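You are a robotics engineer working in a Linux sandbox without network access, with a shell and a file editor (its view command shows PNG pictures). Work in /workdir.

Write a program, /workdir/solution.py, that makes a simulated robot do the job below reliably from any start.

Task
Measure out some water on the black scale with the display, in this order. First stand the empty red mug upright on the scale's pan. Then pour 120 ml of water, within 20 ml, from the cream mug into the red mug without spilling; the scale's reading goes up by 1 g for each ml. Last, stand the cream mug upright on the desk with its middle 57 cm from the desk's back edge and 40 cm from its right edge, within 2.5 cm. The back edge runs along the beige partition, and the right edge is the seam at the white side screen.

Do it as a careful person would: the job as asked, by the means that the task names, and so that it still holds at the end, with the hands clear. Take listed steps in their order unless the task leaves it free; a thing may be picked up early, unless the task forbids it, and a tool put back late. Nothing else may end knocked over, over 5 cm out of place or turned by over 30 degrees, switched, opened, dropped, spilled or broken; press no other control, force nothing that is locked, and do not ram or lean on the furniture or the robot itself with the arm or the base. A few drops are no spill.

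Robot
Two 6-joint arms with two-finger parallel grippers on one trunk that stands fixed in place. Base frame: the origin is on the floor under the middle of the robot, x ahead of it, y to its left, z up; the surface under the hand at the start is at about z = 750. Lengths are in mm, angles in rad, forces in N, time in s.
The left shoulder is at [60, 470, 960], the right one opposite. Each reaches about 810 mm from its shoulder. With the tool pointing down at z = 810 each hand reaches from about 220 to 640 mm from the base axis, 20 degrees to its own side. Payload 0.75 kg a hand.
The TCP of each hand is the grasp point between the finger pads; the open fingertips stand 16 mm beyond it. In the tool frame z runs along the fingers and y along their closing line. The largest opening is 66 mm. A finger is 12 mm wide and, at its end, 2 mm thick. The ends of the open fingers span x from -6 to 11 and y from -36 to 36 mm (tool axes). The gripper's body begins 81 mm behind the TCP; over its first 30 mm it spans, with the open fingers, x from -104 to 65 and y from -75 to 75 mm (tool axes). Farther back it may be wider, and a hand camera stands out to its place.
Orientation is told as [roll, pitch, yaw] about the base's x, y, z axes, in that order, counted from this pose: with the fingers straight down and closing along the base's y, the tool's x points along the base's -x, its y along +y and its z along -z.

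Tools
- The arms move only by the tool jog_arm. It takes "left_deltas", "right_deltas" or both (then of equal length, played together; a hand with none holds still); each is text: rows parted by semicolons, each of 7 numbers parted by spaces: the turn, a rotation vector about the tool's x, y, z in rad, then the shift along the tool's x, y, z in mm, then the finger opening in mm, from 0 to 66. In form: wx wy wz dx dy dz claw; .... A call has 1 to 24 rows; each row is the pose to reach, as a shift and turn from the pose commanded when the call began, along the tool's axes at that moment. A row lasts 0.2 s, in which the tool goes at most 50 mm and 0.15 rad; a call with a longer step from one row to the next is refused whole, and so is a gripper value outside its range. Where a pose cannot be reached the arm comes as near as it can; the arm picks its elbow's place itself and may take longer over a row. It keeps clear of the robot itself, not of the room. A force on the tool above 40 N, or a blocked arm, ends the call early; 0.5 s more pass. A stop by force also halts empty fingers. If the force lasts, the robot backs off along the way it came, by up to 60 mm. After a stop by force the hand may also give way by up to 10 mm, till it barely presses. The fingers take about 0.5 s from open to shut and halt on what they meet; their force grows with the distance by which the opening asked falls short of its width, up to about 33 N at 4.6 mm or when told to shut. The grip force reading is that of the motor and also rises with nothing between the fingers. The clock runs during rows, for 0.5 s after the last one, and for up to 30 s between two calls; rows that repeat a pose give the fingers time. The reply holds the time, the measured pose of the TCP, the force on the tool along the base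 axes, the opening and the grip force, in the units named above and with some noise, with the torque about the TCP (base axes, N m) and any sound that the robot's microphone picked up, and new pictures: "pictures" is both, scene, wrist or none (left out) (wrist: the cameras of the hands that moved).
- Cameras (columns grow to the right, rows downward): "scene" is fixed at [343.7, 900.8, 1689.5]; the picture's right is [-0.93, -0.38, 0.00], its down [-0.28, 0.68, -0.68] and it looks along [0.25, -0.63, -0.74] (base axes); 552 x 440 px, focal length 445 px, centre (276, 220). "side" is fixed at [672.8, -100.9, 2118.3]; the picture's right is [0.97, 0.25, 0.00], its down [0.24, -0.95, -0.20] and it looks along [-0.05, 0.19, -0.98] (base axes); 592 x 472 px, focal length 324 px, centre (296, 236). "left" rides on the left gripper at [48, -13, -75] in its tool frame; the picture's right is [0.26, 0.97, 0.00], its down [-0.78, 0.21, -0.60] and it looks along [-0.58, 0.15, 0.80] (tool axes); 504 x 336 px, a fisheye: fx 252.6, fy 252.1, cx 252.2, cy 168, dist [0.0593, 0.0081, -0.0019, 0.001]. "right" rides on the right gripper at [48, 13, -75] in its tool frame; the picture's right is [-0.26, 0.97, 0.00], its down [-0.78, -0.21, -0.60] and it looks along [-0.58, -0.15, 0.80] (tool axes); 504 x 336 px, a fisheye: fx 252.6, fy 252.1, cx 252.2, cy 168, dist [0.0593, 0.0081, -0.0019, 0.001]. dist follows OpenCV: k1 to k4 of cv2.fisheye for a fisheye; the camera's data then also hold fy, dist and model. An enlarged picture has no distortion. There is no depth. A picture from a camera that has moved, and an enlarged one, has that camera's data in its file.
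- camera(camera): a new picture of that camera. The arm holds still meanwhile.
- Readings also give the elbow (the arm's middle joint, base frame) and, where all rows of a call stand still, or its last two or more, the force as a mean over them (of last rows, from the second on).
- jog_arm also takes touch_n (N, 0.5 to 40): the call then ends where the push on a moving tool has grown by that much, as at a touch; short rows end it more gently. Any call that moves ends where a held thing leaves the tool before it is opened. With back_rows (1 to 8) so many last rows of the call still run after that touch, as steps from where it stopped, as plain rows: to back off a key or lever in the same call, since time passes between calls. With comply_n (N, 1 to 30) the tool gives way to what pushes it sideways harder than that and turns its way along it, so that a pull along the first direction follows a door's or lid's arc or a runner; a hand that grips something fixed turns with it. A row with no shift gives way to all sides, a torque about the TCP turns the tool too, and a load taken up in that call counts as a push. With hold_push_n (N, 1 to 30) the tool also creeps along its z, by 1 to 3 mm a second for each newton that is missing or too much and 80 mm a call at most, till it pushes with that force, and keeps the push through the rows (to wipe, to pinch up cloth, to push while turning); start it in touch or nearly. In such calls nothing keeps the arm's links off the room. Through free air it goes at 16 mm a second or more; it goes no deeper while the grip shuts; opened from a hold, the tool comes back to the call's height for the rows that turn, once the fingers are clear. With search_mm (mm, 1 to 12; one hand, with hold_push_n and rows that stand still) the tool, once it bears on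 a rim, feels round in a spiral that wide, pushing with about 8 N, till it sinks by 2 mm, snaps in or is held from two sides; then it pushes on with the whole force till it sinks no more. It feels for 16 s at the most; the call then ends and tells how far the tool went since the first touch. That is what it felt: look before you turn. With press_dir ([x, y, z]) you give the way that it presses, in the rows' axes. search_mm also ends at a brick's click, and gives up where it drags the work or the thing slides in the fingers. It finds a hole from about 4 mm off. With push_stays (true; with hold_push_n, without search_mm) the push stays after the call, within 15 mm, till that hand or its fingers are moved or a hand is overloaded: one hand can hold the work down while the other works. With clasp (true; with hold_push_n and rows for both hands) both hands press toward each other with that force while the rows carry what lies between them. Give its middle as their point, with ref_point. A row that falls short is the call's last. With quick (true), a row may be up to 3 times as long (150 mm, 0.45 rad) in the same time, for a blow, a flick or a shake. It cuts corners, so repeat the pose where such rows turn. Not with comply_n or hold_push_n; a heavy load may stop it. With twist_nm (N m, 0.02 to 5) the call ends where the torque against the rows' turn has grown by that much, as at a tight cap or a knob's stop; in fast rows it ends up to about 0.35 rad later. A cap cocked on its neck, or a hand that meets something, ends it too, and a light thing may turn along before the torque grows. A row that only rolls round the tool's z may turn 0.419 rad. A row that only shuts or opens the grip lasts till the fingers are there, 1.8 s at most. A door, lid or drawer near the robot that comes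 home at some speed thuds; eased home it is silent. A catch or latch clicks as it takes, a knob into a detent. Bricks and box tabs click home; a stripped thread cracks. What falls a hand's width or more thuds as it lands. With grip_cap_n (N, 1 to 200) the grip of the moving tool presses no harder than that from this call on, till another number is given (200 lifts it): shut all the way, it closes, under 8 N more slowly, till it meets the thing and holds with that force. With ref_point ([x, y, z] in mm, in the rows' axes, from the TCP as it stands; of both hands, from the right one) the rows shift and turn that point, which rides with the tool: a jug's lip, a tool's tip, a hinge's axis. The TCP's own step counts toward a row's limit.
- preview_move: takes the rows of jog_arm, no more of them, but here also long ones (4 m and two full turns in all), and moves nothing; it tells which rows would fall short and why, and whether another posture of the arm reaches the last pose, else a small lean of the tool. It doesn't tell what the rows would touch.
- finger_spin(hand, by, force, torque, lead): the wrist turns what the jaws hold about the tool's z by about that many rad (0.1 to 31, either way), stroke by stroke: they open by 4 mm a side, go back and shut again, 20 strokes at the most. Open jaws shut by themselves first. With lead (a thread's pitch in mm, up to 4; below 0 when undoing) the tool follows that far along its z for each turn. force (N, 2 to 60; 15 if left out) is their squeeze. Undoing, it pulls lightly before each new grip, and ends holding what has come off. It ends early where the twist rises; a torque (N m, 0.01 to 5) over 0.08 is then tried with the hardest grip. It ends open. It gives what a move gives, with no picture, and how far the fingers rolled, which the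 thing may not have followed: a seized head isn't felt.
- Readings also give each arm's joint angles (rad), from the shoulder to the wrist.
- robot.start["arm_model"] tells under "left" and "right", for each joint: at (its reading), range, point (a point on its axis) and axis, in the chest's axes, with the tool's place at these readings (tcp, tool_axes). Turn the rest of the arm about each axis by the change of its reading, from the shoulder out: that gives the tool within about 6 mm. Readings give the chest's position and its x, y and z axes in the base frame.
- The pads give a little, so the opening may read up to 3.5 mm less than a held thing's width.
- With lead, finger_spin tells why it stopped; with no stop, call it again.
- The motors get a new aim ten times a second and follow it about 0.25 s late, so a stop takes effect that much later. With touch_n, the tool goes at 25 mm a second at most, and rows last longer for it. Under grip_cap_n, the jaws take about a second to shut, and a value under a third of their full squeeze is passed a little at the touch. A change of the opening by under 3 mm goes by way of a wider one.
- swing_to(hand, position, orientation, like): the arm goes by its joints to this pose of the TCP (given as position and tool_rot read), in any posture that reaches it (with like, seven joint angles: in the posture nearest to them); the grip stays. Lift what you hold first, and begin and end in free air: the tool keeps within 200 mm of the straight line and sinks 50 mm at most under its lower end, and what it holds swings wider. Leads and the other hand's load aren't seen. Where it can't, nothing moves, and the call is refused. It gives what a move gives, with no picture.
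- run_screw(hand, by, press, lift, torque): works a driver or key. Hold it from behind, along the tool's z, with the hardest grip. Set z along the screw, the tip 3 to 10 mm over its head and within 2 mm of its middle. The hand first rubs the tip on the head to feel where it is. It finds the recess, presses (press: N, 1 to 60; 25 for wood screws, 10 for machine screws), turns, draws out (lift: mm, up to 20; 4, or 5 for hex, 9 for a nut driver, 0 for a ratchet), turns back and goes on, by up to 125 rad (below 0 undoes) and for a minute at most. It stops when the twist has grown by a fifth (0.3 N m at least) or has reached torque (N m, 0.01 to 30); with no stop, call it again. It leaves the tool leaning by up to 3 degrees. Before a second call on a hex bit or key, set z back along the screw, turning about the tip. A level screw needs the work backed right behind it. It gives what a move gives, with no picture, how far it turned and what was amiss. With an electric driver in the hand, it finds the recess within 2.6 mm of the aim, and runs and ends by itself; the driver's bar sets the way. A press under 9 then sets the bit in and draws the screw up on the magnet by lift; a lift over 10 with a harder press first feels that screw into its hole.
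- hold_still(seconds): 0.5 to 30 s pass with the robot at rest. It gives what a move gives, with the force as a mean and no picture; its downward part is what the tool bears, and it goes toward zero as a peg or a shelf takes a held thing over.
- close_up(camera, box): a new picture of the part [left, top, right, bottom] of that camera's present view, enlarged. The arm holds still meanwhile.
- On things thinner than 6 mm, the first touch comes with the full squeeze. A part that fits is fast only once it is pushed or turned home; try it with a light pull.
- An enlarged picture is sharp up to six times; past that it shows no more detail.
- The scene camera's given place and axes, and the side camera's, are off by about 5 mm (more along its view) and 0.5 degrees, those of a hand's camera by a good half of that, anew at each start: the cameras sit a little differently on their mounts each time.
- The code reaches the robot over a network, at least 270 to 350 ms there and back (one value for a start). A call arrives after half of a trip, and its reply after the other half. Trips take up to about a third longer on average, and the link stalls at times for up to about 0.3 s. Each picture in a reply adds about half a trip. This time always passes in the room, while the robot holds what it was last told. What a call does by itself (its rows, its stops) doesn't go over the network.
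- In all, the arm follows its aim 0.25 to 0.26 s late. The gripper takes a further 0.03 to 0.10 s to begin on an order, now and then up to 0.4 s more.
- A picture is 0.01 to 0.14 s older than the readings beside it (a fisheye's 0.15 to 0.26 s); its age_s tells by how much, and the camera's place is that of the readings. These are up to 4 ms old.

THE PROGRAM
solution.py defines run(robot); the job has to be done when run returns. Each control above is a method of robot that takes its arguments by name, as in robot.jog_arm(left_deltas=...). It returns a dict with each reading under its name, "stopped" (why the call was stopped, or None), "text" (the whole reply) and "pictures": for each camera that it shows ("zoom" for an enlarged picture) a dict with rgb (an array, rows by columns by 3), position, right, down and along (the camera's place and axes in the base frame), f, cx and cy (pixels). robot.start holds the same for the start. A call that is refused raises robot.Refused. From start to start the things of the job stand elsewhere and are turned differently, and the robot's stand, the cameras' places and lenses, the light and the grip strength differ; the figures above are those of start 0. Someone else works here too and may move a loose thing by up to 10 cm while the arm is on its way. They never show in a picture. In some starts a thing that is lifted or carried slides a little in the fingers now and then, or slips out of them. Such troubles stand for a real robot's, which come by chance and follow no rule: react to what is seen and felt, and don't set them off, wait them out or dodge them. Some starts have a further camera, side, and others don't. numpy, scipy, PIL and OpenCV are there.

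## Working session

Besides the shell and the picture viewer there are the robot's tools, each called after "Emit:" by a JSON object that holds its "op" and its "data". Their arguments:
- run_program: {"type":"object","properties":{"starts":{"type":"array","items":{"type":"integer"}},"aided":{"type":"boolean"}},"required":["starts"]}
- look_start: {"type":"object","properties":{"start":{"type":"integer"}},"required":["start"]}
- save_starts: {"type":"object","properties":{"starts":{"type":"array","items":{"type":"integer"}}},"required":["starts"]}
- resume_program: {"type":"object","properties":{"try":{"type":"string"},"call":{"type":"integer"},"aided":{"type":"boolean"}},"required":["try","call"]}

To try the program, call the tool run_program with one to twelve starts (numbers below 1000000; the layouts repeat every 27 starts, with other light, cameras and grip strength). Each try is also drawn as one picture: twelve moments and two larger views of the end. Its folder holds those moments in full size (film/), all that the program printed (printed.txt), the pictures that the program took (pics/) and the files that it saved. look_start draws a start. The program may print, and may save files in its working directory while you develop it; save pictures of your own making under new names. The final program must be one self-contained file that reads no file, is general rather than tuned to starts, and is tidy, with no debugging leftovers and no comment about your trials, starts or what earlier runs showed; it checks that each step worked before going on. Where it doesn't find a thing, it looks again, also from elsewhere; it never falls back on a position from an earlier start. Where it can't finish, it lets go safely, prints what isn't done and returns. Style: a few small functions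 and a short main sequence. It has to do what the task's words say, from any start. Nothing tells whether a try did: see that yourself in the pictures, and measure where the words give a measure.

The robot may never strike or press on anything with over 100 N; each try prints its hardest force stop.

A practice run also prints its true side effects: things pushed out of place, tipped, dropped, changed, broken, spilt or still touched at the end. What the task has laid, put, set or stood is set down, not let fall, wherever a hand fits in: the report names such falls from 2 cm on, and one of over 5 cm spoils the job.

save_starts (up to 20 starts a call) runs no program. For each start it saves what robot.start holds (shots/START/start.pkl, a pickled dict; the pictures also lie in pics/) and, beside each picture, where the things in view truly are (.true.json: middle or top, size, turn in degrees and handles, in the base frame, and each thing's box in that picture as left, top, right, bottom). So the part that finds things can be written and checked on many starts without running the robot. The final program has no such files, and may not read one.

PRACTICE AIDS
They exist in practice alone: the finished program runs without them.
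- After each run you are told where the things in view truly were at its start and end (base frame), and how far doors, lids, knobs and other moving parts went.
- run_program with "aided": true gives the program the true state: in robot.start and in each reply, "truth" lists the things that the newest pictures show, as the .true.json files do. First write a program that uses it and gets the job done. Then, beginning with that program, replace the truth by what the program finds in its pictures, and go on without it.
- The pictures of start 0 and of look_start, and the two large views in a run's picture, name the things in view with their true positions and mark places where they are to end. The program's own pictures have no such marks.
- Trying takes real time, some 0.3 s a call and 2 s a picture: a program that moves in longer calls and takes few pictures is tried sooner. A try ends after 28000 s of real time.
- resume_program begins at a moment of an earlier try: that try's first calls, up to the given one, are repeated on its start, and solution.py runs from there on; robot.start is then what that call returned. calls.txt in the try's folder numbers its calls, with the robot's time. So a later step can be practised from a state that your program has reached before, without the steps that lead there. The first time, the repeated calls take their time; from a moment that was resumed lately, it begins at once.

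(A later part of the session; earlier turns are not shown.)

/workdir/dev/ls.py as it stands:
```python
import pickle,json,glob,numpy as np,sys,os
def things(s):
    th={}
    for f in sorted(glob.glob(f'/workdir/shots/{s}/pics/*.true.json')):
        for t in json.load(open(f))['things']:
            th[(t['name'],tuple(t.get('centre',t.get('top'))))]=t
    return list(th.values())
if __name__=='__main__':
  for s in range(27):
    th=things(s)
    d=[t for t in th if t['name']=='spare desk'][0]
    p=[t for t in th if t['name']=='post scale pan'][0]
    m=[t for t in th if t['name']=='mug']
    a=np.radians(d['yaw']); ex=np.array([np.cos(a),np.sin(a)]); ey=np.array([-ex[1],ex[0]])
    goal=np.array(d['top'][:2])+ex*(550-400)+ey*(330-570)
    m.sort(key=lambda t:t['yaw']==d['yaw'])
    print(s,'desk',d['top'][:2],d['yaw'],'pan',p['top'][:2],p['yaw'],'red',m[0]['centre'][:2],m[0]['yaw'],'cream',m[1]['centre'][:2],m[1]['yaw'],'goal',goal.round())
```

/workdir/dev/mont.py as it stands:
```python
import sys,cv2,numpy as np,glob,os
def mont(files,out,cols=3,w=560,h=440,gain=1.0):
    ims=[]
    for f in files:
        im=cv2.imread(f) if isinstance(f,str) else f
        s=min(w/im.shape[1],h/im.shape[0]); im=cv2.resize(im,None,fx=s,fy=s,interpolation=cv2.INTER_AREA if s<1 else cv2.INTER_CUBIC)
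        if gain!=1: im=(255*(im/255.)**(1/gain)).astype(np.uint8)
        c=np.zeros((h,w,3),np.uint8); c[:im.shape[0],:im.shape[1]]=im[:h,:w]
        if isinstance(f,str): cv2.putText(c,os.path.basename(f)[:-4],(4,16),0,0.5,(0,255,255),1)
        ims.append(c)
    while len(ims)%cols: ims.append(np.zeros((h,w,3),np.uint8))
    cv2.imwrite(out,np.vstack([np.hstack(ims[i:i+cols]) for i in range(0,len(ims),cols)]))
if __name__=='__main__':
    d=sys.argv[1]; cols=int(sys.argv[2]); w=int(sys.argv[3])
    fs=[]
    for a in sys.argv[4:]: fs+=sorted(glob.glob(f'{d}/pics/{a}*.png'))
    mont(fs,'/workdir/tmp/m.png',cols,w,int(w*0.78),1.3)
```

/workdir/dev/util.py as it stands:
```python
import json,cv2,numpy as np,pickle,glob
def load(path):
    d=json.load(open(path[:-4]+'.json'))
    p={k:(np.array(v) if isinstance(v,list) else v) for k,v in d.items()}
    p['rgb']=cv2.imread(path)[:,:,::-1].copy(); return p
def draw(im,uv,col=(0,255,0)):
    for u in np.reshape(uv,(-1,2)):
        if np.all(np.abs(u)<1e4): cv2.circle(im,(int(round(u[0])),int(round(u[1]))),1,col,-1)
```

```bash
cd /workdir; cat src/b_vision.py
```

```text
# ---------------------------------------------------------------- fitting models to pictures

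LIGHT, YELLOW, RED = range(3)
STEP, RIDGE = 1, 2


class Body:
    """A pose that pictures may correct; spread tells how far off it may be (three shifts, three turns)."""

    def __init__(self, p, R, spread):
        self.place(p, R, spread)

    def place(self, p, R, spread):
        self.p, self.R = np.array(p, float), np.array(R)
        self.guess, self.spread = (self.p, self.R), np.array(spread, float)

    def drift(self):
        return np.r_[self.p - self.guess[0], turn_of(self.R @ self.guess[1].T)]

    def at(self, local):
        return self.p + np.asarray(local) @ self.R.T


class View:
    """A picture as light, yellowness and redness. Its mount is the camera's true place and its turn from its data."""

    def __init__(self, picture, white, mount):
        self.picture, self.mount = picture, mount
        r, g, b = cv2.split(picture['rgb'].astype(np.float32) / np.float32(white))
        self.channels = [cv2.GaussianBlur(c, (0, 0), 0.7) for c in ((r + g + b) / 3, g - b, r - g)]

    def project(self, points):
        pic = self.picture
        q = (points - self.mount.p) @ self.mount.R @ np.array([pic['right'], pic['down'], pic['along']]).T
        if pic.get('model') == 'fisheye':
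            off = np.hypot(q[..., 0], q[..., 1]) + 1e-9
            angle = np.minimum(np.arctan2(off, q[..., 2]), 1.5)
            scale = angle * np.polyval([*pic['dist'][::-1], 1], angle ** 2) / off
        else:
            scale = 1 / np.maximum(q[..., 2], 1e-3)
        return q[..., :2] * scale[..., None] * [pic['f'], pic.get('fy', pic['f'])] + [pic['cx'], pic['cy']]

    def sample(self, image, pixels):
        """Values of an image at these pixels; nan outside it."""
        flat = np.clip(pixels, -9, 9999).reshape(-1, pixels.shape[-2], 2).astype(np.float32)
        parts = [cv2.remap(image, flat[i:i + 30000], None, cv2.INTER_LINEAR, borderValue=np.nan)
                 for i in range(0, len(flat), 30000)]
        return np.concatenate(parts).reshape(pixels.shape[:-1])

    def read(self, channel, points):
        return self.sample(self.channels[channel], self.project(points))


def white_of(picture):
    """The colour of the plain bright surfaces in a whole picture."""
    pixels = picture['rgb'].reshape(-1, 3)[::7].astype(float)
    return np.median(pixels[pixels.min(1) >= np.percentile(pixels.min(1), 70)], axis=0)


def find_edge(view, points, tangents, inner, channel, kind, least, reach):
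    """Looks across a model curve for its step or ridge; gives the curve's normals, the hits and which are good."""
    pixels = view.project(points)
    along = unit(view.project(points + tangents) - pixels)
    normals = along[:, ::-1] * [1, -1]
    normals *= np.sign(np.sum(normals * (pixels - view.project(inner)), -1, keepdims=True))
    per_mm = view.picture['f'] / norm(points - view.mount.p).mean()
    reach = max(reach * per_mm, 2.5)
    width = max(1.0, reach / 12, (0.4 if kind == STEP else 1.0) * per_mm)
    count = int(2 * reach / width) + 8
    offsets = np.arange(-count, count + 1) * width / 2
    profile = view.sample(view.channels[abs(channel)], pixels[:, None] + offsets[:, None] * normals[:, None])
    response = -gaussian_filter1d(profile, 2, order=kind, truncate=3) * (5 if kind == STEP else 12) * np.sign(least)
    response = np.nan_to_num(response)
    favoured = np.minimum(response, 6 * abs(least)) + 0.1 * response
    best = np.argmax((favoured * np.exp(-(offsets / reach) ** 2))[:, 7:-7], axis=1) + 7
    rows = np.arange(len(points))
    for _ in range(3):
        best = np.clip(best + np.sign(response[rows, best + 1] - response[rows, best - 1]).astype(int)
                       * (np.maximum(response[rows, best + 1], response[rows, best - 1]) > response[rows, best]),
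                       1, 2 * count - 1)
    before, peak, after = (response[rows, best + k] for k in (-1, 0, 1))
    shift = offsets[best] + np.clip((before - after) / (before + after - 2 * peak - 1e-9), -1, 1) * width / 4
    good = (peak > abs(least)) & (before > 0) & (after > 0)
    return normals, pixels + shift[:, None] * normals, good, per_mm


def adjust(pairs, bodies, covariance, reaches=(14, 10, 7, 5, 3.5, 2.5, 2.5)):
    """Moves the bodies, things or camera mounts, till the outline of each pair's thing lies on its view's edges.

    Gives the share of each outline that found its edge, and the bodies' covariance after the fit.
    """
    slot = {body: slice(6 * i, 6 * i + 6) for i, body in enumerate(bodies)}
    stiffness = np.linalg.inv(covariance)
    for reach in reaches:
        rows, misses, noises, owners = [], [], [], []
        totals = np.zeros(len(pairs))
        for i, (thing, view) in enumerate(pairs):
            for points, tangents, inner, *look in thing.curves(view.mount.p):
                normals, hits, good, per_mm = find_edge(view, points, tangents, inner, *look, reach)
                totals[i] += len(points)
                points, normals, hits = points[good], normals[good], hits[good]
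                pixels = view.project(points)
                slope = np.stack([np.sum((view.project(points + e) - pixels) * normals, -1) for e in (X, Y, Z)], -1)
                row = np.zeros((len(points), len(stiffness)))
                for body, sign in ((thing, 1), (view.mount, -1)):
                    if body in slot:
                        row[:, slot[body]] = sign * np.c_[slope, np.cross(points - body.p, slope)]
                rows.append(row / per_mm)
                misses.append(np.sum((hits - pixels) * normals, -1) / per_mm)
                noises.append(np.full(len(points), 0.6 + 0.5 / per_mm))
                owners.append(np.full(len(points), i))
        rows, misses, noises, owners = map(np.concatenate, (rows, misses, noises, owners))
        pull = stiffness @ np.concatenate([body.drift() for body in bodies])
        change = np.zeros(len(stiffness))
        for slack in (1.0, 0.6, 0.4, 0.25, 0.25):
            rest = misses - rows @ change
            weights = 1 / (1 + (rest / (slack * reach + noises / 2)) ** 2) ** 2 / (2.5 * noises) ** 2
            information = (rows.T * weights) @ rows + stiffness
            change = np.linalg.solve(information, (rows.T * weights) @ misses - pull)
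        for body in bodies:
            body.p, body.R = body.p + change[slot[body]][:3], turn(change[slot[body]][3:]) @ body.R
    close = np.abs(misses - rows @ change) < noises
    return np.bincount(owners[close], minlength=len(pairs)) / totals, np.linalg.inv(information)


def fitted(thing, p, R, view):
    """A copy of a thing, fitted to one picture from this pose on, with the share of its outline that was found."""
    trial = copy.copy(thing)
    trial.place(p, R, thing.spread)
    trial.share = adjust([(trial, view)], [trial], np.diag(trial.spread ** 2))[0][0]
    return trial


def aim(view, things, widest):
    """Turns a camera, whose data may be far off, to where the things' outlines show the most contrast."""
    turns = turn(grid(*[np.linspace(-widest, widest, 15)] * 3).reshape(-1, 3))
    eye, scores = view.mount.p, 0
    for thing in things:
        for points, tangents, inner, channel, kind, least in thing.curves(eye):
            if kind == STEP:
                rays = unit(points - eye)[::2]
                across = unit(np.cross(points - eye, tangents))[::2]
                across *= 0.115 * widest * np.sign(np.sum(across * (points - inner)[::2], -1, keepdims=True))
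                inside, outside = (view.read(channel, eye + 300 * (rays + k * across) @ turns) for k in (-1, 1))
                scores = scores + np.nan_to_num(np.clip((inside - outside) / (2 * least), -1, 1)).sum(1)
    scores = scores - 6 * norm(turn_of(turns)) / widest
    view.mount.R = turns[np.argmax(scores)] @ view.mount.R


def peaks(scores, places, count, apart):
    """Indices of the best scores, no two of them at nearby places."""
    scores, found = scores.copy(), []
    for _ in range(count):
        found.append(int(np.argmax(scores)))
        scores[norm(places - places[found[-1]]) < apart] = -np.inf
    return found


# ---------------------------------------------------------------- the things

STANDING = [80, 80, 0.3, 0.002, 0.002, 0.002]
LYING = [80, 80, 0.3, 0.002, 0.002, 0.5]
HELD = [8, 8, 8, 0.12, 0.12, 0.12]
EXACT = [0.3, 0.3, 0.3, 0.0003, 0.0003, 0.0003]


class Mug(Body):
    """Its place is the middle of its foot; its z runs up its axis and its x towards the handle."""

    def __init__(self, name, mass):
        super().__init__(Z * DESK_Z, np.eye(3), STANDING)
        self.name, self.mass, self.holder, self.hold = name, mass, None, None

    def note_hold(self, arm):
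        """Notes the pose of the tool that holds it, in its own axes."""
        p, R = arm.pose()
        self.holder, self.hold = arm, ((p - self.p) @ self.R, self.R.T @ R)

    def stand(self, foot, R):
        self.holder = None
        self.place(foot, R, STANDING)

    def ride(self):
        p, R = self.holder.pose()
        self.place(p - R @ self.hold[1].T @ self.hold[0], R @ self.hold[1].T, HELD)

    def tint(self, view):
        """How much each pixel looks like this mug's glaze, from 0 to 1."""
        light, yellow, red = view.channels
        if self.name == 'red':
            return np.clip((red - 0.08) / 0.15, 0, 1) * (yellow < 0.3 * red + 0.05)
        return np.clip((yellow - 0.04) / 0.08, 0, 1) * (red < 0.6 * yellow + 0.03) * (light > 0.45)

    def curves(self, eye):
        local = (eye - self.p) @ self.R
        facing, half = azimuth(local), np.arccos(min(MUG_R / norm(local[:2]), 0.99))
        near = facing + np.linspace(-half, half, 22)[1:-1]
        far = facing + np.linspace(half, 2 * np.pi - half, 26)[1:-1]
        glaze = (RED, STEP, 0.08) if self.name == 'red' else (YELLOW, STEP, 0.04)
        middle, top = self.at(Z * MUG_H / 2), self.at(Z * MUG_H)

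        def arc(angles, radius, height):
            return self.at(radius * heading(angles) + height * Z), heading(angles + np.pi / 2) @ self.R.T

        sides = MUG_R * heading(facing + np.array([[half], [-half]])) + np.linspace(10, MUG_H - 6, 12)[:, None] * Z
        found = [(self.at(sides.reshape(-1, 3)), self.R[:, 2], middle, *glaze),
                 (*arc(near if local[2] > 0 else far, MUG_R - 1, 1.0), middle, *glaze)]
        if local[2] < MUG_H + 0.1 * norm(local):
            return found + [(*arc(near, MUG_R - 0.5, MUG_H - 0.5), middle, *glaze)]
        if self.name == 'red':
            return found + [(*arc(near, WALL_R, MUG_H), top, RED, STEP, -0.08),
                            (*arc(far, WALL_R - 0.8, MUG_H - 0.5), top, LIGHT, RIDGE, 0.04)]
        return found + [(*arc(np.r_[near, far], WALL_R, MUG_H - 0.5), top, LIGHT, RIDGE, 0.03),
                        (*arc(far[::2], MUG_R - 0.5, MUG_H - 0.5), middle, *glaze)]

    def candidates(self, view, feet):
        """The few of these places at which an upright mug best explains the picture's colours."""
        towards = view.mount.p - feet
        facing = azimuth(towards)[:, None]
        half = np.arccos(np.minimum(MUG_R / norm(towards[:, :2]), 0.99))[:, None]
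        spots = [(a, 0) for a in (-0.7, -0.35, 0, 0.35, 0.7)] + [(a, h) for a in (-1, 1) for h in (0.2, 0.5, 0.8)]
        spots += [(a, 1) for a in ((-0.6, -0.3, 0, 0.3, 0.6) if self.name == 'red' else (-1.7, -1.35, 1.35, 1.7, 2))]
        angles, heights = np.array(spots).T
        outwards = heading(facing + half * angles)
        rim = feet[:, None] + MUG_R * outwards + heights[:, None] * MUG_H * Z
        across = outwards + np.outer((heights == 1) * 1.0 - (heights == 0), Z)
        if self.name == 'red':
            across[:, heights == 1] -= 2 * outwards[:, heights == 1]
        tint = self.tint(view).astype(np.float32)
        inside, outside = (view.sample(tint, view.project(rim + k * across)) for k in (-5, 5))
        scores = np.nan_to_num(inside - outside).mean(1)
        return [(foot, np.eye(3)) for foot in feet[peaks(scores, feet, 3, 30)]]

    def find_handle(self, views):
        """Turns the mug about its axis to where the pictures show its handle, or at least leave room for it."""
        angles = np.arange(72) * 5 * DEG
        bow = np.array([(50, 84), (58, 83), (66, 77), (71, 66), (70, 54), (64, 41), (55, 30), (48, 24)])
        points = self.at(heading(angles)[:, None] * bow[:, :1] + bow[:, 1:] * Z)
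        body = self.at((heading(angles)[:, None] * (MUG_R + 2) + np.outer([0, MUG_H], Z)).reshape(-1, 3))
        scores = np.zeros(len(angles))
        for view in views:
            telling = np.ones(view.channels[0].shape, np.uint8)
            hull = cv2.convexHull(np.clip(view.project(body), -5000, 5000).round().astype(np.int32))
            cv2.fillConvexPoly(telling, hull, 0)
            tint = self.tint(view)
            evidence = np.where(tint > 0, 1.5 * tint - 0.5, -0.5 * (view.channels[LIGHT] > 0.5)) * telling
            scores += np.nan_to_num(view.sample(evidence.astype(np.float32), view.project(points))).mean(1)
        scores = gaussian_filter1d(scores, 1, mode='wrap')
        self.place(self.p, self.R @ turn(Z * angles[np.argmax(scores)]), self.spread)
        return scores.max() - scores[np.abs(wrap(angles - angles[np.argmax(scores)])) > 50 * DEG].max()


def rectangle(half, margin, count):
    """Points on a rectangle's sides, short of its corners, with their tangents and outward directions."""
    spread = np.linspace(-1, 1, count)[:, None]
    sides = [(sign * half[i] * out + spread * (half[1 - i] - margin) * along, along, sign * out)
             for i, (out, along) in enumerate(((X, Y), (Y, X))) for sign in (-1, 1)]
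    return [np.concatenate([np.broadcast_to(side[k], (count, 3)) for side in sides]) for k in range(3)]


GLYPHS = """
....+++.... ....+++.... ...++++.... ...++++.... ......+++.. ..+++++++.. ....+++.... .+++++++++. ...++++.... ...++++....
..+#####+.. ...+###+... ..+#####+.. .++#####+.. .....+###+. .########+. ..++####+.. +#########. .++#####+.. ..+#####+..
.+###+###+. .+#####+... .+#######+. .+#######+. ....+####+. .###++++++. ..#######+. +#########. .+##++###+. .+###+###+.
.+##...##+. .+#++##+... .##+...###. +##+..+##+. ....+####.. .##+....... .+##+..##+. ......+##+. +##+...###. +##+..+##+.
.##+...+##. .++.+##+... .+++...+##. .++....##+. ...+#++##.. .##+....... .##+....... ......+##.. +##+...###. +##+...+##.
+##+...+##. ....+##+... .......###. ......+##+. ..+##++##.. .##+++++... +##+.++.... .....+##+.. .##+..+##+. +##+...+##+
+##+...+##+ ....+##+... ......+##+. ....++##+.. ..+#+.+##.. .########.. +##++###+.. .....+#+... .+###+##+.. +##+...+##+
+##+...+##+ ....+##+... .....+##+.. ...+###+... .+#+..+##.. +###++###+. +####+###+. ....+##+... ..+#####+.. .###+++###+
+##+...+##+ ....+##+... ...++##+... ....++###+. +##+..+##.. .+++...###. +##+...+##. ....+#+.... .+##+.+##+. .+########+
.##+...+##. ....+##+... ..+###+.... .......###. +##++++##++ .......+##+ +##+...+##+ ...+##+.... +##+...+##. ...+++++##+
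.##+...+##. ....+##+... ..###+..... .++....+##. +########## .......+##+ .##+...+##+ ...+##..... +##+...+##+ .......+##.
.+##...##+. ....+##+... .+##+...... +##+...+##. ++++++###++ +##+...+##. .+##...+##. ...##+..... +##+...+##+ .+#+..+##+.
.+###+###+. .++++##+++. +####+++++. .###+++##+. ......+##.. .###+++##+. .+##+++##+. ...##+..... .###+++##+. .+##++###+.
..+#####+.. .#########+ +#########+ .+######+.. ......+##.. .+######+.. ..+#####+.. ..+##+..... .+######+.. ..######+..
....+++.... .+++++++++. .+++++++++. ...+++++... .......++.. ...+++++... ....++++... ...+++..... ...+++++... ...++++....
""".split()


def glyph(digit, blur):
    """How a digit of the display looks, at two pixels a millimetre."""
    light = np.float32([[-'.+#'.index(spot) for spot in line] for line in GLYPHS[digit::10]])
    return cv2.GaussianBlur(cv2.resize(np.pad(light, 2), None, fx=2, fy=2), (0, 0), blur)[4:-4, 4:-4]


class Scale(Body):
    """Its place is the middle of its top; its x runs from the display towards the pan."""
    name = 'scale'

    def __init__(self):
        super().__init__(Z * SCALE_Z, np.eye(3), LYING)

    def curves(self, eye):
        points, tangents, outwards = rectangle(SCALE_HALF, 22, 16)
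        points = points - 3.0 * Z * (np.sum((eye - self.at(points)) @ self.R * outwards, -1) > 0)[:, None]
        pane, pane_tangents, _ = rectangle(DISPLAY_HALF, 3, 8)
        return [(self.at(points), tangents @ self.R.T, self.p, LIGHT, STEP, -0.12),
                (self.at(pane + DISPLAY_AT), pane_tangents @ self.R.T, self.at(DISPLAY_AT), LIGHT, STEP, 0.15)]

    def candidates(self, view, places):
        """The few places and turns at which a dark slab with a pale green display best explains the picture."""
        light, _, red = view.channels
        green = (np.clip(-red / 0.08, 0, 1) * np.clip((light - 0.5) / 0.2, 0, 1)).astype(np.float32)
        around = 10 * heading(np.arange(6) * 60 * DEG)
        scores = np.nan_to_num(view.sample(green, view.project(places[:, None] + around))).mean(1)
        displays = places[peaks(scores, places, 40, 12)]
        turns = turn(np.arange(72)[:, None] * 5 * DEG * Z)
        rim, _, outwards = rectangle(SCALE_HALF, 22, 5)
        pane, _, pane_outwards = rectangle(DISPLAY_HALF, 5, 3)
        pale = np.r_[rim + 8 * outwards - DISPLAY_AT, pane - 4 * pane_outwards]
        dark = np.r_[rim - 6 * outwards - DISPLAY_AT, pane + 5 * pane_outwards]
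        pale, dark = (view.read(LIGHT, displays[:, None, None] + spots @ turns.transpose(0, 2, 1)) for spots in (pale, dark))
        scores = np.nan_to_num(np.clip(pale - dark, -0.4, 0.4)).mean(-1)
        best = peaks(scores.max(1), displays, 3, 30)
        return [(displays[i] - turns[scores[i].argmax()] @ DISPLAY_AT, turns[scores[i].argmax()]) for i in best]

    def display(self, view):
        """The three digits that a picture shows, and how well the worst of them matches."""
        face = view.read(LIGHT, self.at(DISPLAY_AT + grid(np.arange(13.5, -9, -0.5), np.arange(29, -12, -0.5), [0])[:, :, 0]))
        face = np.nan_to_num(face)
        scores = np.array([[[cv2.matchTemplate(face[:, left:left + 36], glyph(digit, blur), cv2.TM_CCOEFF_NORMED)
                             for digit in range(10)] for left in (0, 22, 44)] for blur in (0.5, 1.5, 2.5)])
        scores = maximum_filter(scores, (1, 1, 1, 3, 3)).transpose(0, 3, 4, 1, 2).reshape(-1, 3, 10)
        best = scores[np.argmax(scores.max(2).sum(1))]
        return int(best.argmax(1) @ [100, 10, 1]), best.max(1).min()

    def covers(self, points):
        return np.all(np.abs((points - self.p) @ self.R)[..., :2] < SCALE_HALF, axis=-1)


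class Desk(Body):
    """Its place is its back right corner; its x runs towards the back and its y to the left."""
    name = 'desk'

    def __init__(self):
        super().__init__(Z * DESK_Z, np.eye(3), EXACT)

    def curves(self, eye):
        back = [np.outer(np.linspace(y, y + 180, 10), Y) for y in range(100, 900, 200)]
        seam = np.outer(np.linspace(-SCREEN_LENGTH - 15, -SCREEN_LENGTH - 215, 30), X)
        return [(self.at(seam), self.R[:, 0], self.at(seam + 20 * Y), LIGHT, RIDGE, -0.02)] + [
            (self.at(part), self.R[:, 1], self.at(part - 20 * X), YELLOW, STEP, -0.06) for part in back]

    @staticmethod
    def colours(view, points):
        """How beige, and how plainly pale, a picture is at these points."""
        beige = np.clip(np.minimum(view.read(RED, points) / 0.06, view.read(YELLOW, points) / 0.1), 0, 1)
        return np.nan_to_num(beige), (beige < 0.4) & (view.read(LIGHT, points) > 0.45)

    def find_back(self, views, scale):
        """Puts the back edge where grey turns to beige along a line; gives how clearly it does."""
        turns = turn((azimuth(scale.R[:, 0]) + np.arange(-40, 41) * DEG)[:, None] * Z)
        spots = grid(np.arange(150, 900, 4), np.arange(-450, 451, 30), [DESK_Z - SCALE_Z])[:, :, 0]
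        points = scale.p + np.einsum('aij,bcj->abci', turns, spots)
        scores = 0
        for view in views:
            beige, pale = self.colours(view, points)
            scores = scores + (beige[:, 6:] * beige[:, 4:-2] * pale[:, :-6] * pale[:, 1:-5]).sum(-1)
        angle, step = np.unravel_index(np.argmax(gaussian_filter1d(scores, 1)), scores.shape)
        self.place(points[angle, step + 3, 15], turns[angle], EXACT)
        return scores.max()

    def find_screen(self, views):
        """Slides the corner along the back edge to where the screen cuts off the partition; gives how clearly."""
        offsets = np.arange(-1200, -100, 5)
        points = self.at(grid([0], offsets, np.arange(30, 131, 10))[0])
        scores = 0
        for view in views:
            beige, pale = (uniform_filter1d(part * 1.0, 8, axis=0) for part in self.colours(view, points))
            from_left, from_right = ((np.roll(beige, -k, 0) * np.roll(pale, k, 0)).mean(1) for k in (4, -4))
            scores = scores + np.where((view.mount.p - self.p) @ self.R[:, 1] > offsets, from_left, from_right)
        best = np.argmax(scores[8:-8]) + 8
        self.place(self.at(offsets[best] * Y), self.R, EXACT)
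        return scores[best]

    def find_seam(self, views):
        """Slides the corner onto the thin dark line before the screen; gives how far that stands out."""
        offsets = np.arange(-90, 90, 1.0)
        points = self.at(grid(np.arange(-SCREEN_LENGTH - 215, -SCREEN_LENGTH - 15, 5), offsets, [0])[:, :, 0])
        scores = 0
        for view in views:
            light = view.read(LIGHT, points)
            sides = np.minimum(np.roll(light, -6, 1), np.roll(light, 6, 1))
            dark = np.clip(np.nan_to_num(sides - light) * (sides > 0.5) / 0.05, 0, 1)
            scores = scores + gaussian_filter1d(dark.sum(0), 2)
        best = np.argmax(scores)
        self.place(self.at(offsets[best] * Y), self.R, EXACT)
        return scores[best] / (2 + scores[np.abs(offsets - offsets[best]) > 20].max())
```

```bash
cd /workdir; cat src/d_sight.py dev/rec.py dev/trace.py dev/t5.py dev/sum.py dev/t6.py dev/rp.py; ls runs | tail -30
```

```text
# ---------------------------------------------------------------- looking

FIXED_ERROR, HAND_ERROR = [6, 6, 8, 0.009, 0.009, 0.009], [3, 3, 3, 0.005, 0.005, 0.005]
JOINT_ERROR, PLAY = [0.04, 0.02, 0.04, 0.08, 0.04, 0.07], np.array([0.003, 0.004, 0.004, 0.012, 0.008, 0.008])
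ERRORS = {'scene': FIXED_ERROR, 'side': FIXED_ERROR, 'desk': [20, 20, 0.1, 1e-4, 1e-4, 0.03],
          'left': HAND_ERROR, 'left joints': JOINT_ERROR, 'left play': PLAY,
          'right': HAND_ERROR, 'right joints': JOINT_ERROR, 'right play': PLAY}
PART = {name: slice(6 * i, 6 * i + 6) for i, name in enumerate(ERRORS)}
POSTURE_ERROR = [1.0, 1.0, 1.0, 0.003, 0.003, 0.003]


class Sight:
    """Finds the things; learns from each look how far the cameras, the arms' joints and the desk are off."""

    def __init__(self, robot, arms):
        self.robot, self.arms = robot, {arm.side: arm for arm in arms}
        self.fixed = [camera for camera in ('scene', 'side') if camera in robot.start['pictures']]
        self.errors, self.covariance = np.zeros(6 * len(ERRORS)), np.diag(np.ravel(list(ERRORS.values())) ** 2)
        for arm in arms:
            arm.offsets, arm.play = (self.errors[PART[arm.side + part]] for part in (' joints', ' play'))
        self.scale, self.red, self.cream, self.desk = Scale(), Mug('red', 0.3), Mug('cream', 0.55), Desk()
        self.things, self.known, self.seen, self.whole, self.white = [self.scale, self.red, self.cream], [], {}, {}, {}

    def unlearn(self, name, spread):
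        """Makes one kind of error independent of the others, and this uncertain."""
        part = PART[name]
        self.covariance[part] = self.covariance[:, part] = 0
        self.covariance[part, part] = np.diag(np.square(spread))

    def linked(self, body, pose_at, spread):
        """Gives a body the pose that the errors imply, and notes how it depends on them."""
        body.place(*pose_at(self.errors), spread)
        moved = [pose_at(self.errors + step) for step in 1e-4 * np.eye(len(self.errors))]
        body.links = np.array([np.r_[p - body.p, turn_of(R @ body.R.T)] for p, R in moved]).T / 1e-4
        return body

    def view(self, camera, picture, joints=None):
        """A view of a picture just taken, or of an earlier one that was taken at these joint angles."""
        def pose_at(errors):
            shift, twist = errors[PART[camera]].reshape(2, 3)
            if camera in self.fixed:
                return picture['position'] + shift, turn(twist)
            p0, R0 = forward(camera, joints)
            p, R = forward(camera, joints + errors[PART[camera + ' joints']] + fresh * errors[PART[camera + ' play']])
            return p + R @ (R0.T @ (picture['position'] - p0) + shift), R @ turn(twist) @ R0.T

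        fresh = joints is None
        joints = self.arms[camera].joints if camera in self.arms and fresh else joints
        spread = EXACT if camera in self.fixed else np.multiply(POSTURE_ERROR, 1 if fresh else 2)
        view = View(picture, self.white.setdefault(camera, white_of(picture)), self.linked(Body(Z, np.eye(3), EXACT), pose_at, spread))
        view.camera, view.joints = camera, joints
        return view

    def take(self, camera, around=None):
        """A new view; with points given, an enlarged one that shows them, if the camera can."""
        if camera in self.arms:
            self.arms[camera].note(self.robot.hold_still(seconds=0.5))
        if around is None:
            self.whole[camera] = self.robot.camera(camera=camera)['pictures'][camera]
            return self.view(camera, self.whole[camera])
        pixels = self.view(camera, self.whole[camera]).project(around)
        size = np.array(self.whole[camera]['rgb'].shape[1::-1])
        low, high = pixels.min(0).clip(0, size - 40), pixels.max(0).clip(40, size)
        box = [int(value) for value in (*low, *np.maximum(high, low + 40))]
        return self.view(camera, self.robot.close_up(camera=camera, box=box)['pictures']['zoom'])

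    def track(self, thing, views):
        """Finds a thing where it was or elsewhere on the desk; gives the views that agree on it."""
        places = grid(np.arange(140, 860, 6), np.arange(-520, 680, 6), [DESK_Z]).reshape(-1, 3)
        if thing is self.scale or self.scale in self.known:
            places[:, 2] += (SCALE_Z - DESK_Z) * (thing is self.scale or self.scale.covers(places))
        finds = []
        for view in views:
            trials = [fitted(thing, thing.p, thing.R, view)] if thing in self.known else []
            if not any(trial.share > 0.6 for trial in trials) and thing not in self.held():
                trials += [fitted(thing, *pose, view) for pose in thing.candidates(view, places)]
            finds += [(trial, view) for trial in trials if trial.share > 0.3]

        def backing(find):
            return {view: trial.share for trial, view in sorted(finds, key=lambda other: other[0].share)
                    if norm(trial.p - find[0].p) < 20}

        best = max(finds, key=lambda find: sum(backing(find).values()) + 0.1 * find[0].share, default=None)
        if best is None or sum(backing(best).values()) < 0.5:
            return []
        thing.place(best[0].p, best[0].R, thing.spread)
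        self.known = list(dict.fromkeys([*self.known, thing]))
        return list(backing(best))

    def held(self):
        return [mug for mug in (self.red, self.cream) if mug.holder]

    def learn(self, pairs):
        """Fits things and cameras together, and takes over what that tells about the errors."""
        bodies = list(dict.fromkeys(body for thing, view in pairs for body in (thing, view.mount)))
        links = np.concatenate([getattr(body, 'links', np.zeros((6, len(self.errors)))) for body in bodies])
        before = links @ self.covariance @ links.T + np.diag(np.concatenate([body.spread for body in bodies]) ** 2)
        shares, after = adjust(pairs, bodies, before)
        gain = self.covariance @ links.T @ np.linalg.inv(before)
        change = gain @ np.concatenate([body.drift() for body in bodies])
        self.errors += change
        self.covariance += np.diag((0.05 * change) ** 2) - gain @ (before - after) @ gain.T
        return shares

    def look(self, *arms, first=False):
        """Finds all things anew with the fixed cameras and these arms' ones; at first, these need aiming."""
        for arm in arms:
            arm.play[:] = 0
            self.unlearn(arm.side + ' play', PLAY * (1 + 5 * arm.load))
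        for mug in self.held():
            mug.ride()
        around = None if first else np.concatenate([thing.p + 160 * CUBE for thing in self.things])
        views = [self.take(camera, around) for camera in self.fixed] + [self.take(arm.side) for arm in arms]
        for mug in self.held():
            mug.ride()
        for view in views[1:] if first and self.known else []:
            aim(view, self.known, (2.5 if view.camera in self.fixed else 11) * DEG)
            adjust([(thing, view) for thing in self.known], [view.mount], np.diag([10, 10, 10, 0.1, 0.1, 0.1]) ** 2)
        self.seen = {thing: self.track(thing, views if self.known or not first else views[:1]) for thing in self.things}
        pairs = [(thing, view) for thing in self.things for view in self.seen[thing]]
        if any(first or view.camera in self.arms for _, view in pairs):
            self.learn(pairs)
        elif pairs:
            things = [thing for thing in self.things if self.seen[thing]]
            adjust(pairs, things, np.diag(np.ravel([thing.spread for thing in things]) ** 2))
        for mug in (self.red, self.cream):
            if mug.holder:
                mug.note_hold(mug.holder)
            elif self.seen[mug]:
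                mug.find_handle(self.seen[mug])
        return views

    def renewed(self, views):
        return [self.view(view.camera, view.picture, view.joints) for view in views]

    def fit_desk(self, views):
        """Fits the desk's edges; from here on the fixed cameras and the desk count as known."""
        p, R = self.desk.p, self.desk.R
        self.linked(self.desk, lambda errors: (p + errors[PART['desk']][:3], turn(errors[PART['desk']][3:]) @ R), EXACT)
        self.learn([(self.desk, view) for view in self.renewed(views)])
        for camera in self.fixed:
            self.unlearn(camera, np.zeros(6))

    def mark(self):
        """Where the cream mug is to end."""
        return self.desk.at([-FROM_BACK, FROM_RIGHT, 0])

    def grams(self, arms):
        """What the scale shows to the first camera that sees it clearly; None if none does."""
        for camera in [arm.side for arm in arms] + self.fixed:
            view = self.take(camera, self.scale.at(DISPLAY_AT + CUBE * [40, 55, 0]))
            value, match = fitted(self.scale, self.scale.p, self.scale.R, view).display(view)
            if match > 0.8:
                return value
        return None


# ---- development only: records the replies
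import pickle as _pickle, zlib as _zlib
np.set_printoptions(precision=1, suppress=True, linewidth=220)
class Recorder:
    def __init__(self, robot, drop_side=False):
        self.robot, self.Refused, self.log = robot, robot.Refused, []
        self.start = dict(robot.start)
        if drop_side: self.start['pictures'] = {k: v for k, v in robot.start['pictures'].items() if k != 'side'}
        self.log.append(('start', {}, self.start)); self.truth = {}; self.t = 0
    def __getattr__(self, name):
        def call(**kw):
            try: r = getattr(self.robot, name)(**kw)
            except self.Refused as e:
                self.log.append((name, kw, str(e))); print('   REFUSED', name, e); raise
            self.log.append((name, kw, r)); self.t = r.get('t', self.t)
            if r.get('stopped') or r.get('sound'): print('   STOP/SOUND', len(self.log) - 1, r.get('stopped'), r.get('sound'))
            return r
        return call
    def save(self):
        _pickle.dump(self.log, open('log.pkl', 'wb'))


# ---- development only: trace
import time as _time, traceback as _tb
_OUT = open('trace.txt', 'w'); _J = {}
def T(*a):
    if 'robot' not in _J: return
    r = _J['robot']; print(f'[{len(r.log) - 1:3d} t={r.t:5.0f}]', *a, file=_OUT, flush=True)
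def _truth():
    out = {}
    for n, kw, r in _J['robot'].log[-4:]:
        if isinstance(r, dict):
            for t in (r.get('truth') or []): out[(t['name'], tuple(t.get('centre', t.get('top', ()))))] = t
    return list(out.values())
def _wrap(cls, name, after=None, before=None):
    f = getattr(cls, name)
    def g(self, *a, **k):
        if before: before(self, *a, **k)
        r = f(self, *a, **k)
        if after: after(self, r, *a, **k)
        return r
    setattr(cls, name, g)
def _after_look(s, views, *a, **k):
    th = _truth(); out = 'look ' + ''.join(v.camera[0:2] + ' ' for v in views)
    for t in s.things:
        out += f"| {t.name} {''.join(v.camera[:2] for v in s.seen[t])} "
        if t.name == 'scale':
            c = [x for x in th if x['name'] == 'post scale pan']
            if c: out += f"{(t.at(PAN_AT) - c[-1]['top']).round().astype(int)}"
        else:
            mid = t.at([19, 0, 47.5]); c = [x for x in th if x['name'] == 'mug']
            if c:
                x = min(c, key=lambda x: norm(mid - x['centre']))
                out += f"{(mid - x['centre']).round().astype(int)} h{wrap(azimuth(t.R[:, 0]) - x['yaw'] * DEG) / DEG:.0f}"
                if t.holder or x['tilt']: out += f" tilt {np.arccos(min(t.R[2, 2], 1)) / DEG:.1f}/{x['tilt']} hold {grip_of(t)[0] if t.hold else ''} gap {t.holder.gap if t.holder else ''}"
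    T(out + ''.join(f' | play {x.side[0]} {x.play / DEG}' for x in a))
_wrap(Sight, 'look', _after_look)
_wrap(Scale, 'display', lambda s, r, v: T('display', v.camera, r))
for _n in ('find_back', 'find_screen', 'find_seam'): _wrap(Desk, _n, lambda s, r, *a, n=_n: T(n, round(float(r), 1), s.at([-570, 400, 0])))
_wrap(Job, 'take', before=lambda s, m, a, p, R: T('TAKE', m.name, a.side, p, 'lean', round(np.arccos(-R[2, 2]) / DEG), 'facing', round(azimuth(R[:, 1]) / DEG - 90), 'grip-handle', round(wrap(azimuth(p - m.p) - azimuth(m.R[:, 0])) / DEG)))
_wrap(Job, 'set_down', before=lambda s, m, f, R: T('SET', m.name, f, 'handle', round(azimuth(R[:, 0]) / DEG)))
_wrap(Job, 'relay', lambda s, r, m, l, d: T('relay', r, d))
_wrap(Job, 'weigh', lambda s, r, *a: T('WEIGH', r))
_wrap(Planner, 'route', lambda s, r, *a: T('route', [p.round().astype(int).tolist() for p, R in r]))
_wrap(Arm, 'settle', lambda s, r, p, R, **k: T('settle', s.side, p, s.pose()[0] - p, turn_of(s.pose()[1] @ R.T) / DEG, 'elbow', round(s.joints[2], 2)))
_burst = burst
def burst(flow, top):
    T('BURST', round(flow, 1), round(top, 1)); return _burst(flow, top)
_init = Job.__init__
def _i(self, robot): _J['job'] = self; _init(self, robot)
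Job.__init__ = _i
_mi = Failure.__init__
def _m(self, *a): T('!!!', type(self).__name__, *a); _mi(self, *a)
Failure.__init__ = _m
_run = run
def run(robot):
    robot = _J['robot'] = Recorder(robot, DROP_SIDE)
    try: _run(robot)
    except Exception:
        T(_tb.format_exc()); print(_tb.format_exc()[-600:])
    finally:
        j = _J['job']; T('END poured', j.poured, 'mark', j.sight.mark())
        robot.save()
DROP_SIDE = False
_wrap(Job, 'tip', lambda s, r, *a: T('reached', round(s.reached, 1)))
from replay import *
class Stop(Exception): pass
def setup(s):
    r=Replay('/workdir/runs/015_start0/log.pkl'); job=Job(r); T=truth_of(things(s)); sg=job.sight
    for t in sg.things: t.place(T[t.name][0],spin(Z,T[t.name][1]),t.spread)
    sg.desk.place(T['desk'][0],spin(Z,T['desk'][1]),EXACT); job.locate=lambda *a:None
    return job
def show(job,costs,mug):
    r,c=np.unravel_index(np.argmin(costs),costs.shape); h=job.plan.holds[r]
    return h,c,f"{costs.min():.1f} {h.arm.side[0]} lean{h.lean/DEG:.0f} s{h.side} γ{wrap(ANGLES[c])/DEG:.0f}"
if __name__=='__main__':
  for s in range(27):
    job=setup(s); plan=job.plan; t0=time.time(); out=[]
    def fetch(mug,onward):
        later=onward(); costs=plan.picking(mug)+later; h,c,txt=show(job,costs,mug); out.append(mug.name+' '+txt+f' (later {later.min():.1f})')
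        mug.hold=compose((np.zeros(3),spin(Z,ANGLES[c])),h.pose); mug.holder=h.arm
        if mug is job.cream:
            co=plan.pouring(h.arm,grip_of(mug),job.red.p)+job.clear_of_red_handle(); g=ANGLES[np.argmin(co)]
            ol=plan.outlooks(job.other(h.arm),g) if costs.min()<np.inf else []
            out.append(f'pour {co.min():.1f} g{wrap(g)/DEG:.0f}'+(f' outlook {ol[0][0]:.1f} {ol[0][1][0].round()}' if ol else '')); raise Stop
    def put(mug,place,wish=0,middle=0):
        foot=place(); costs=plan.standing(mug,mug.holder,grip_of(mug),foot)[SUMS[round(azimuth(mug.hold[0])/ANGLES[1])%36]]+plan.handle_room(mug,foot)+wish
        mug.holder=None; mug.place(foot,spin(Z,ANGLES[np.argmin(costs)]),STANDING); out.append(f'put {costs.min():.1f} h{wrap(ANGLES[np.argmin(costs)])/DEG:.0f}')
    job.fetch,job.put=fetch,put
    try: job.pour()
    except Stop: pass
    print(s,' | '.join(out),f'{time.time()-t0:.0f}s',flush=True)
import sys,glob,re,pickle; sys.path.insert(0,'/workdir/dev')
from replay import *
for d in sorted(sum((glob.glob(f'/workdir/runs/{a}_start*') for a in sys.argv[1:]),[]),key=lambda d:(d[:17],int(d.split('start')[1]))):
    s=int(d.split('start')[1]); out=[]
    for l in open(d+'/trace.txt'):
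        t=l[14:].strip()
        if t.startswith('TAKE'): w=t.split(); out.append(f"{w[1][0].upper()}{w[2][0]}{w[w.index('lean')+1]}")
        elif t.startswith('BURST'): out.append('B'+t.split()[2])
        elif t.startswith('reached'): out[-1]+='/'+t.split()[1]
        elif t.startswith('WEIGH'): out.append(t.split()[1])
        elif t.startswith('!!!') or 'Error' in l: out.append(l[:5]+t[:90])
        elif t.startswith('find_seam'): out.append('seam'+t.split()[1])
        elif t.startswith('route') and ', 885]' in t: out.append('HIGH')
        elif t.startswith('END'): out.append(l[5:13])
    log=pickle.load(open(d+'/log.pkl','rb')); T=truth_of(things(s%27)); goal=T['desk'][0]+spin(Z,T['desk'][1])@[-570,400,0]
    ms=[t for n,k,r in log if isinstance(r,dict) for t in (r.get('truth') or []) if t['name']=='mug' and t['centre'][2]<805][-1:]
    for m in ms:
        c=np.array(m['centre']); e=(c-9.5*heading(m['yaw']*DEG)-goal)[:2]; out.append(f"goal {e.round()} (bbox {norm((c-goal)[:2]):.0f}, axis {norm((c-19*heading(m['yaw']*DEG)-goal)[:2]):.0f})")
    print(d.split('/')[-1],*out)
import sys
exec(open('/workdir/dev/rp.py').read().replace("if __name__=='__main__':","if 0:"))
def pe(s): print(*[f'{k} {s.errors[v][:3].round(1)} {(s.errors[v][3:]/DEG).round(2)}' for k,v in PART.items() if k in('scene','side','desk')])
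_l=Sight.learn
def learn(s,pairs):
    if pairs[0][0] is s.desk: pe(s); print(np.sqrt(np.linalg.eigvalsh(s.covariance[:12,:12])))
    sh=_l(s,pairs)
    if pairs[0][0] is s.desk:
        pe(s); print((sh*100).round(),[v.camera for t,v in pairs], s.mark())
        mont([overlay(v,s.things+[s.desk]) for t,v in pairs],'/workdir/tmp/m.png',4,490,380,1.3); raise Done
    return sh
Sight.learn=learn
np.set_printoptions(precision=2)
robot=_J['robot']=Replay(run_dir+'/log.pkl')
try: _run(robot)
except Done: pass
"""Replays a whole run: python rp.py RUN [look indices...] -> overlays of those looks"""
import sys,pickle,os; sys.path.insert(0,'/workdir/dev')
from util import draw
from mont import mont
import glob
src=''.join(open(f).read() for f in sorted(glob.glob(os.environ.get('SRC','/workdir/src')+'/[a-g]_*.py')))
run_dir='/workdir/runs/'+sys.argv[1]
os.chdir('/workdir/tmp')
exec(compile(src+open('/workdir/dev/rec.py').read()+open('/workdir/dev/trace.py').read(),'sol','exec'))
class Done(BaseException): pass
class Replay:
    class Refused(Exception): pass
        s.all=pickle.load(open(path,'rb')); s.start=dict(s.all[0][2]); s.i=0; s.last=s.start; s.t=0
    @property
    def log(s): return s.all[:s.i+1]
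    def step(s):
        s.i+=1
        if s.i>=len(s.all): raise Done
        n,kw,r=s.all[s.i]
        if isinstance(r,dict) and 'left_joint angles' in r: s.last=r; s.t=r['t']
        return n,kw,r
    def skip_to(s,names,camera=None):
        while True:
            n,kw,r=s.step()
            if n in names and (camera is None or kw['camera']==camera): return r
    def camera(s,camera): return s.skip_to(['camera'],camera)
    def close_up(s,camera,box): return s.skip_to(['close_up'],camera)
    def hold_still(s,seconds): return s.skip_to(['hold_still'])
    def jog_arm(s,**kw):
        if s.i+1<len(s.all) and s.all[s.i+1][0]=='jog_arm': return s.step()[2]
        return dict(s.last,stopped=None)
    def swing_to(s,**kw):
        if s.i+1<len(s.all) and s.all[s.i+1][0]=='swing_to':
            r=s.step()[2]
            if isinstance(r,str): raise s.Refused(r)
            return r
        return s.last
def overlay(v,ths):
    im=v.picture['rgb'][:,:,::-1].copy()
    for t in ths:
        for c in t.curves(v.mount.p): draw(im,v.project(c[0]))
    for a in _J['job'].arms:
        p,R=a.pose()
        for y in (-a.gap/2,a.gap/2): draw(im,v.project(p+np.array([[-6,y,16],[6,y,16],[0,y,0]])@R.T),(0,0,255))
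    return im
def _follow(self,path,rest=2,learn=0.5): self.joints=np.array(path[-1])-self.offsets-self.play
def _grip(self,opening): self.opening=opening; self.gap=4.5 if opening==0 else opening
Arm.follow,Arm.grip=_follow,_grip
ims=[]
want=[int(a) for a in sys.argv[2:]]
def aft(s,views,*a,**k):
    if _J['robot'].i in want:
        ims.extend(overlay(v,s.things) for v in views)
        print(_J['robot'].i,'errors',*[f'{k} {s.errors[v][:3].round(1)} {(s.errors[v][3:]/DEG).round(1)}' for k,v in PART.items() if k in('scene','side','left','right')],[a.offsets/DEG for a in s.arms.values()])
        if _J['robot'].i==want[-1]: raise Done
_wrap(Sight,'look',aft)
if __name__=='__main__':
    robot=_J['robot']=Replay(run_dir+'/log.pkl')
    try: _run(robot)
    except Done: pass
    if ims: mont(ims,'/workdir/tmp/m.png',min(len(ims),int(os.environ.get('COLS',3))),int(os.environ.get('W',620)),int(int(os.environ.get('W',620))*0.75),1.3)
011_start4
012_start4
013_start4
014_start4
015_start0
015_start14
015_start16
015_start20
015_start3
015_start4
015_start7
015_start9
016_start3
016_start4
017_start0
017_start1
017_start12
017_start7
018_start12
019_start12
020_start12
021_start24
021_start5
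022_start24
022_start5
022_start51
023_start11
023_start24
023_start25
023_start5
```

```bash
cd /workdir; mkdir -p old/src4; cp src/* old/src4/; ls dev; cd dev; cat t8.py; python t8.py; cat replay.py
```

```text
base.py
cal.py
cal2.py
dbg.py
e1.py
e2.py
e3.py
e4.py
e5.py
e6.py
e7.py
e8.py
e9.py
exp_handle.py
exp_lean.py
fit.py
fit2.py
ft.py
ls.py
mont.py
o1.py
o2.py
ortho.py
p.py
rec.py
replay.py
rp.py
sum.py
t1.py
t10.py
t2.py
t3.py
t4.py
t5.py
t6.py
t7.py
t8.py
t9.py
tq.py
trace.py
util.py
zs.py
from t5 import *
np.set_printoptions(precision=2,suppress=True,linewidth=200)
for s in range(27):
    job=setup(s); pan=job.scale.at(PAN_AT); d=lambda p:[int(norm((p-x)[:2])) for x in SHOULDER.values()]
    print(s,'pan',pan[:2].round(),d(pan),'red',job.red.p[:2].round(),d(job.red.p),'cream',job.cream.p[:2].round(),d(job.cream.p),'h',round(azimuth(job.cream.R[:,0])/DEG),'mark',job.sight.mark()[:2].round(),d(job.sight.mark()))
0 pan [672. 134.] [698, 859] red [452. 112.] [530, 701] cream [ 558. -104.] [759, 618] h -135 mark [551.  14.] [670, 689]
1 pan [592.  73.] [663, 760] red [410.  -1.] [586, 585] cream [ 541. -145.] [780, 581] h -135 mark [481. -56.] [674, 590]
2 pan [612.  53.] [691, 760] red [376.  13.] [556, 577] cream [ 526. -174.] [794, 552] h -135 mark [481. -56.] [674, 590]
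3 pan [429. 370.] [382, 917] red [238. 193.] [329, 687] cream [334. 120.] [444, 650] h -90 mark [330. 200.] [381, 722]
4 pan [537. 320.] [500, 922] red [341. 132.] [439, 664] cream [480.  20.] [615, 645] h -90 mark [430. 150.] [489, 722]
5 pan [398. 390.] [347, 924] red [306. 161.] [395, 677] cream [344.  51.] [506, 593] h -90 mark [330. 150.] [418, 676]
6 pan [415. 320.] [385, 866] red [335.  74.] [482, 609] cream [493.  30.] [617, 661] h -90 mark [380. 150.] [452, 697]
7 pan [367. 320.] [341, 847] red [359. 149.] [438, 687] cream [482.  57.] [590, 675] h -90 mark [330. 150.] [418, 676]
8 pan [372. 320.] [346, 849] red [272. 131.] [399, 637] cream [451.  86.] [548, 679] h -90 mark [380. 150.] [452, 697]
9 pan [600.  64.] [675, 759] red [395.  -8.] [583, 571] cream [ 444. -114.] [698, 524] h -135 mark [481. -56.] [674, 590]
10 pan [451. 320.] [418, 881] red [292. 107.] [430, 621] cream [472.  88.] [561, 693] h -90 mark [330. 150.] [418, 676]
11 pan [453. 320.] [420, 882] red [226.  80.] [424, 574] cream [374.  76.] [503, 629] h -90 mark [330. 150.] [418, 676]
12 pan [547. 320.] [509, 928] red [306. 169.] [388, 685] cream [484. -11.] [641, 624] h -90 mark [430. 150.] [489, 722]
13 pan [395. 320.] [367, 858] red [289. 141.] [400, 652] cream [484. 113.] [554, 720] h -90 mark [380. 150.] [452, 697]
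14 pan [322. 370.] [280, 879] red [261. 165.] [365, 665] cream [472. 113.] [545, 713] h -90 mark [330. 200.] [381, 722]
15 pan [357. 370.] [313, 890] red [224. 152.] [357, 642] cream [504. 116.] [567, 735] h -90 mark [330. 200.] [381, 722]
16 pan [611.  54.] [690, 760] red [392.  47.] [537, 614] cream [ 502. -196.] [799, 520] h -135 mark [481. -56.] [674, 590]
17 pan [364. 320.] [338, 846] red [215. 147.] [358, 636] cream [471.  66.] [576, 675] h -90 mark [330. 150.] [418, 676]
18 pan [350. 370.] [306, 888] red [255. 187.] [343, 684] cream [466.  33.] [596, 646] h -90 mark [330. 200.] [381, 722]
19 pan [385. 320.] [357, 854] red [283. 119.] [415, 630] cream [523.   6.] [655, 664] h -90 mark [380. 150.] [452, 697]
20 pan [442. 320.] [410, 877] red [318.  93.] [457, 619] cream [439.  82.] [542, 669] h -90 mark [330. 150.] [418, 676]
21 pan [389. 320.] [361, 855] red [305. 126.] [422, 644] cream [503.  23.] [629, 662] h -90 mark [380. 150.] [452, 697]
22 pan [400. 320.] [371, 860] red [282.  88.] [442, 600] cream [551.  72.] [632, 731] h -90 mark [380. 150.] [452, 697]
23 pan [377. 320.] [350, 851] red [277. 123.] [409, 631] cream [466.  66.] [572, 672] h -90 mark [380. 150.] [452, 697]
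24 pan [436. 320.] [404, 874] red [299. 147.] [401, 661] cream [363.  28.] [535, 582] h -90 mark [330. 150.] [418, 676]
25 pan [447. 320.] [415, 879] red [221. 212.] [304, 700] cream [406. 101.] [505, 667] h -90 mark [330. 150.] [418, 676]
26 pan [398. 383.] [349, 917] red [260. 159.] [370, 659] cream [480.  30.] [608, 652] h -90 mark [330. 150.] [418, 676]
import sys,time,pickle,copy; sys.path.insert(0,'/workdir/dev')
for f in ('a_head','b_vision','c_arm','d_sight','e_plan','f_job'): exec(compile(open(f'/workdir/src/{f}.py').read(),f,'exec'))
from util import draw
from mont import mont
from ls import things
np.set_printoptions(precision=1,suppress=True,linewidth=200)
class Replay:
    class Refused(Exception): pass
    def __init__(s,path,drop_side=False):
        s.log=pickle.load(open(path,'rb')); s.start=dict(s.log[0][2]); s.i=0; s.last=s.start
        if drop_side: s.start['pictures']={k:v for k,v in s.start['pictures'].items() if k!='side'}
    def skip_to(s,name,camera=None):
        while True:
            s.i+=1; n,kw,r=s.log[s.i]
            if isinstance(r,dict) and 'left_joint angles' in r: s.last=r
            if n==name and (camera is None or kw['camera']==camera): return r
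    def camera(s,camera): return s.skip_to('camera',camera)
    def close_up(s,camera,box): return s.skip_to('close_up',camera)
    def hold_still(s,seconds): return s.skip_to('hold_still')
    def jog_arm(s,**kw): return s.last
    def swing_to(s,**kw): return s.last
def truth_of(th):
    d=[t for t in th if t['name']=='spare desk'][0]; p=[t for t in th if t['name']=='post scale pan'][0]
    m=sorted([t for t in th if t['name']=='mug'],key=lambda t:t['yaw']==d['yaw'])
    out={}
    for n,t in zip(('red','cream'),m):
        c=np.array(t['centre'])-19*heading(t['yaw']*DEG); c[2]=750; out[n]=(c,t['yaw']*DEG)
    a=(p['yaw']+90)*DEG; out['scale']=(np.array(p['top'])-18*heading(a),a)
    a=(d['yaw']+90)*DEG; out['desk']=(np.array(d['top'])+390*heading(a)+610*heading(a-np.pi/2),a)
    return out
def overlay(v,ths):
    im=v.picture['rgb'][:,:,::-1].copy()
    for t in ths:
        for c in t.curves(v.mount.p): draw(im,v.project(c[0]))
    return im
```

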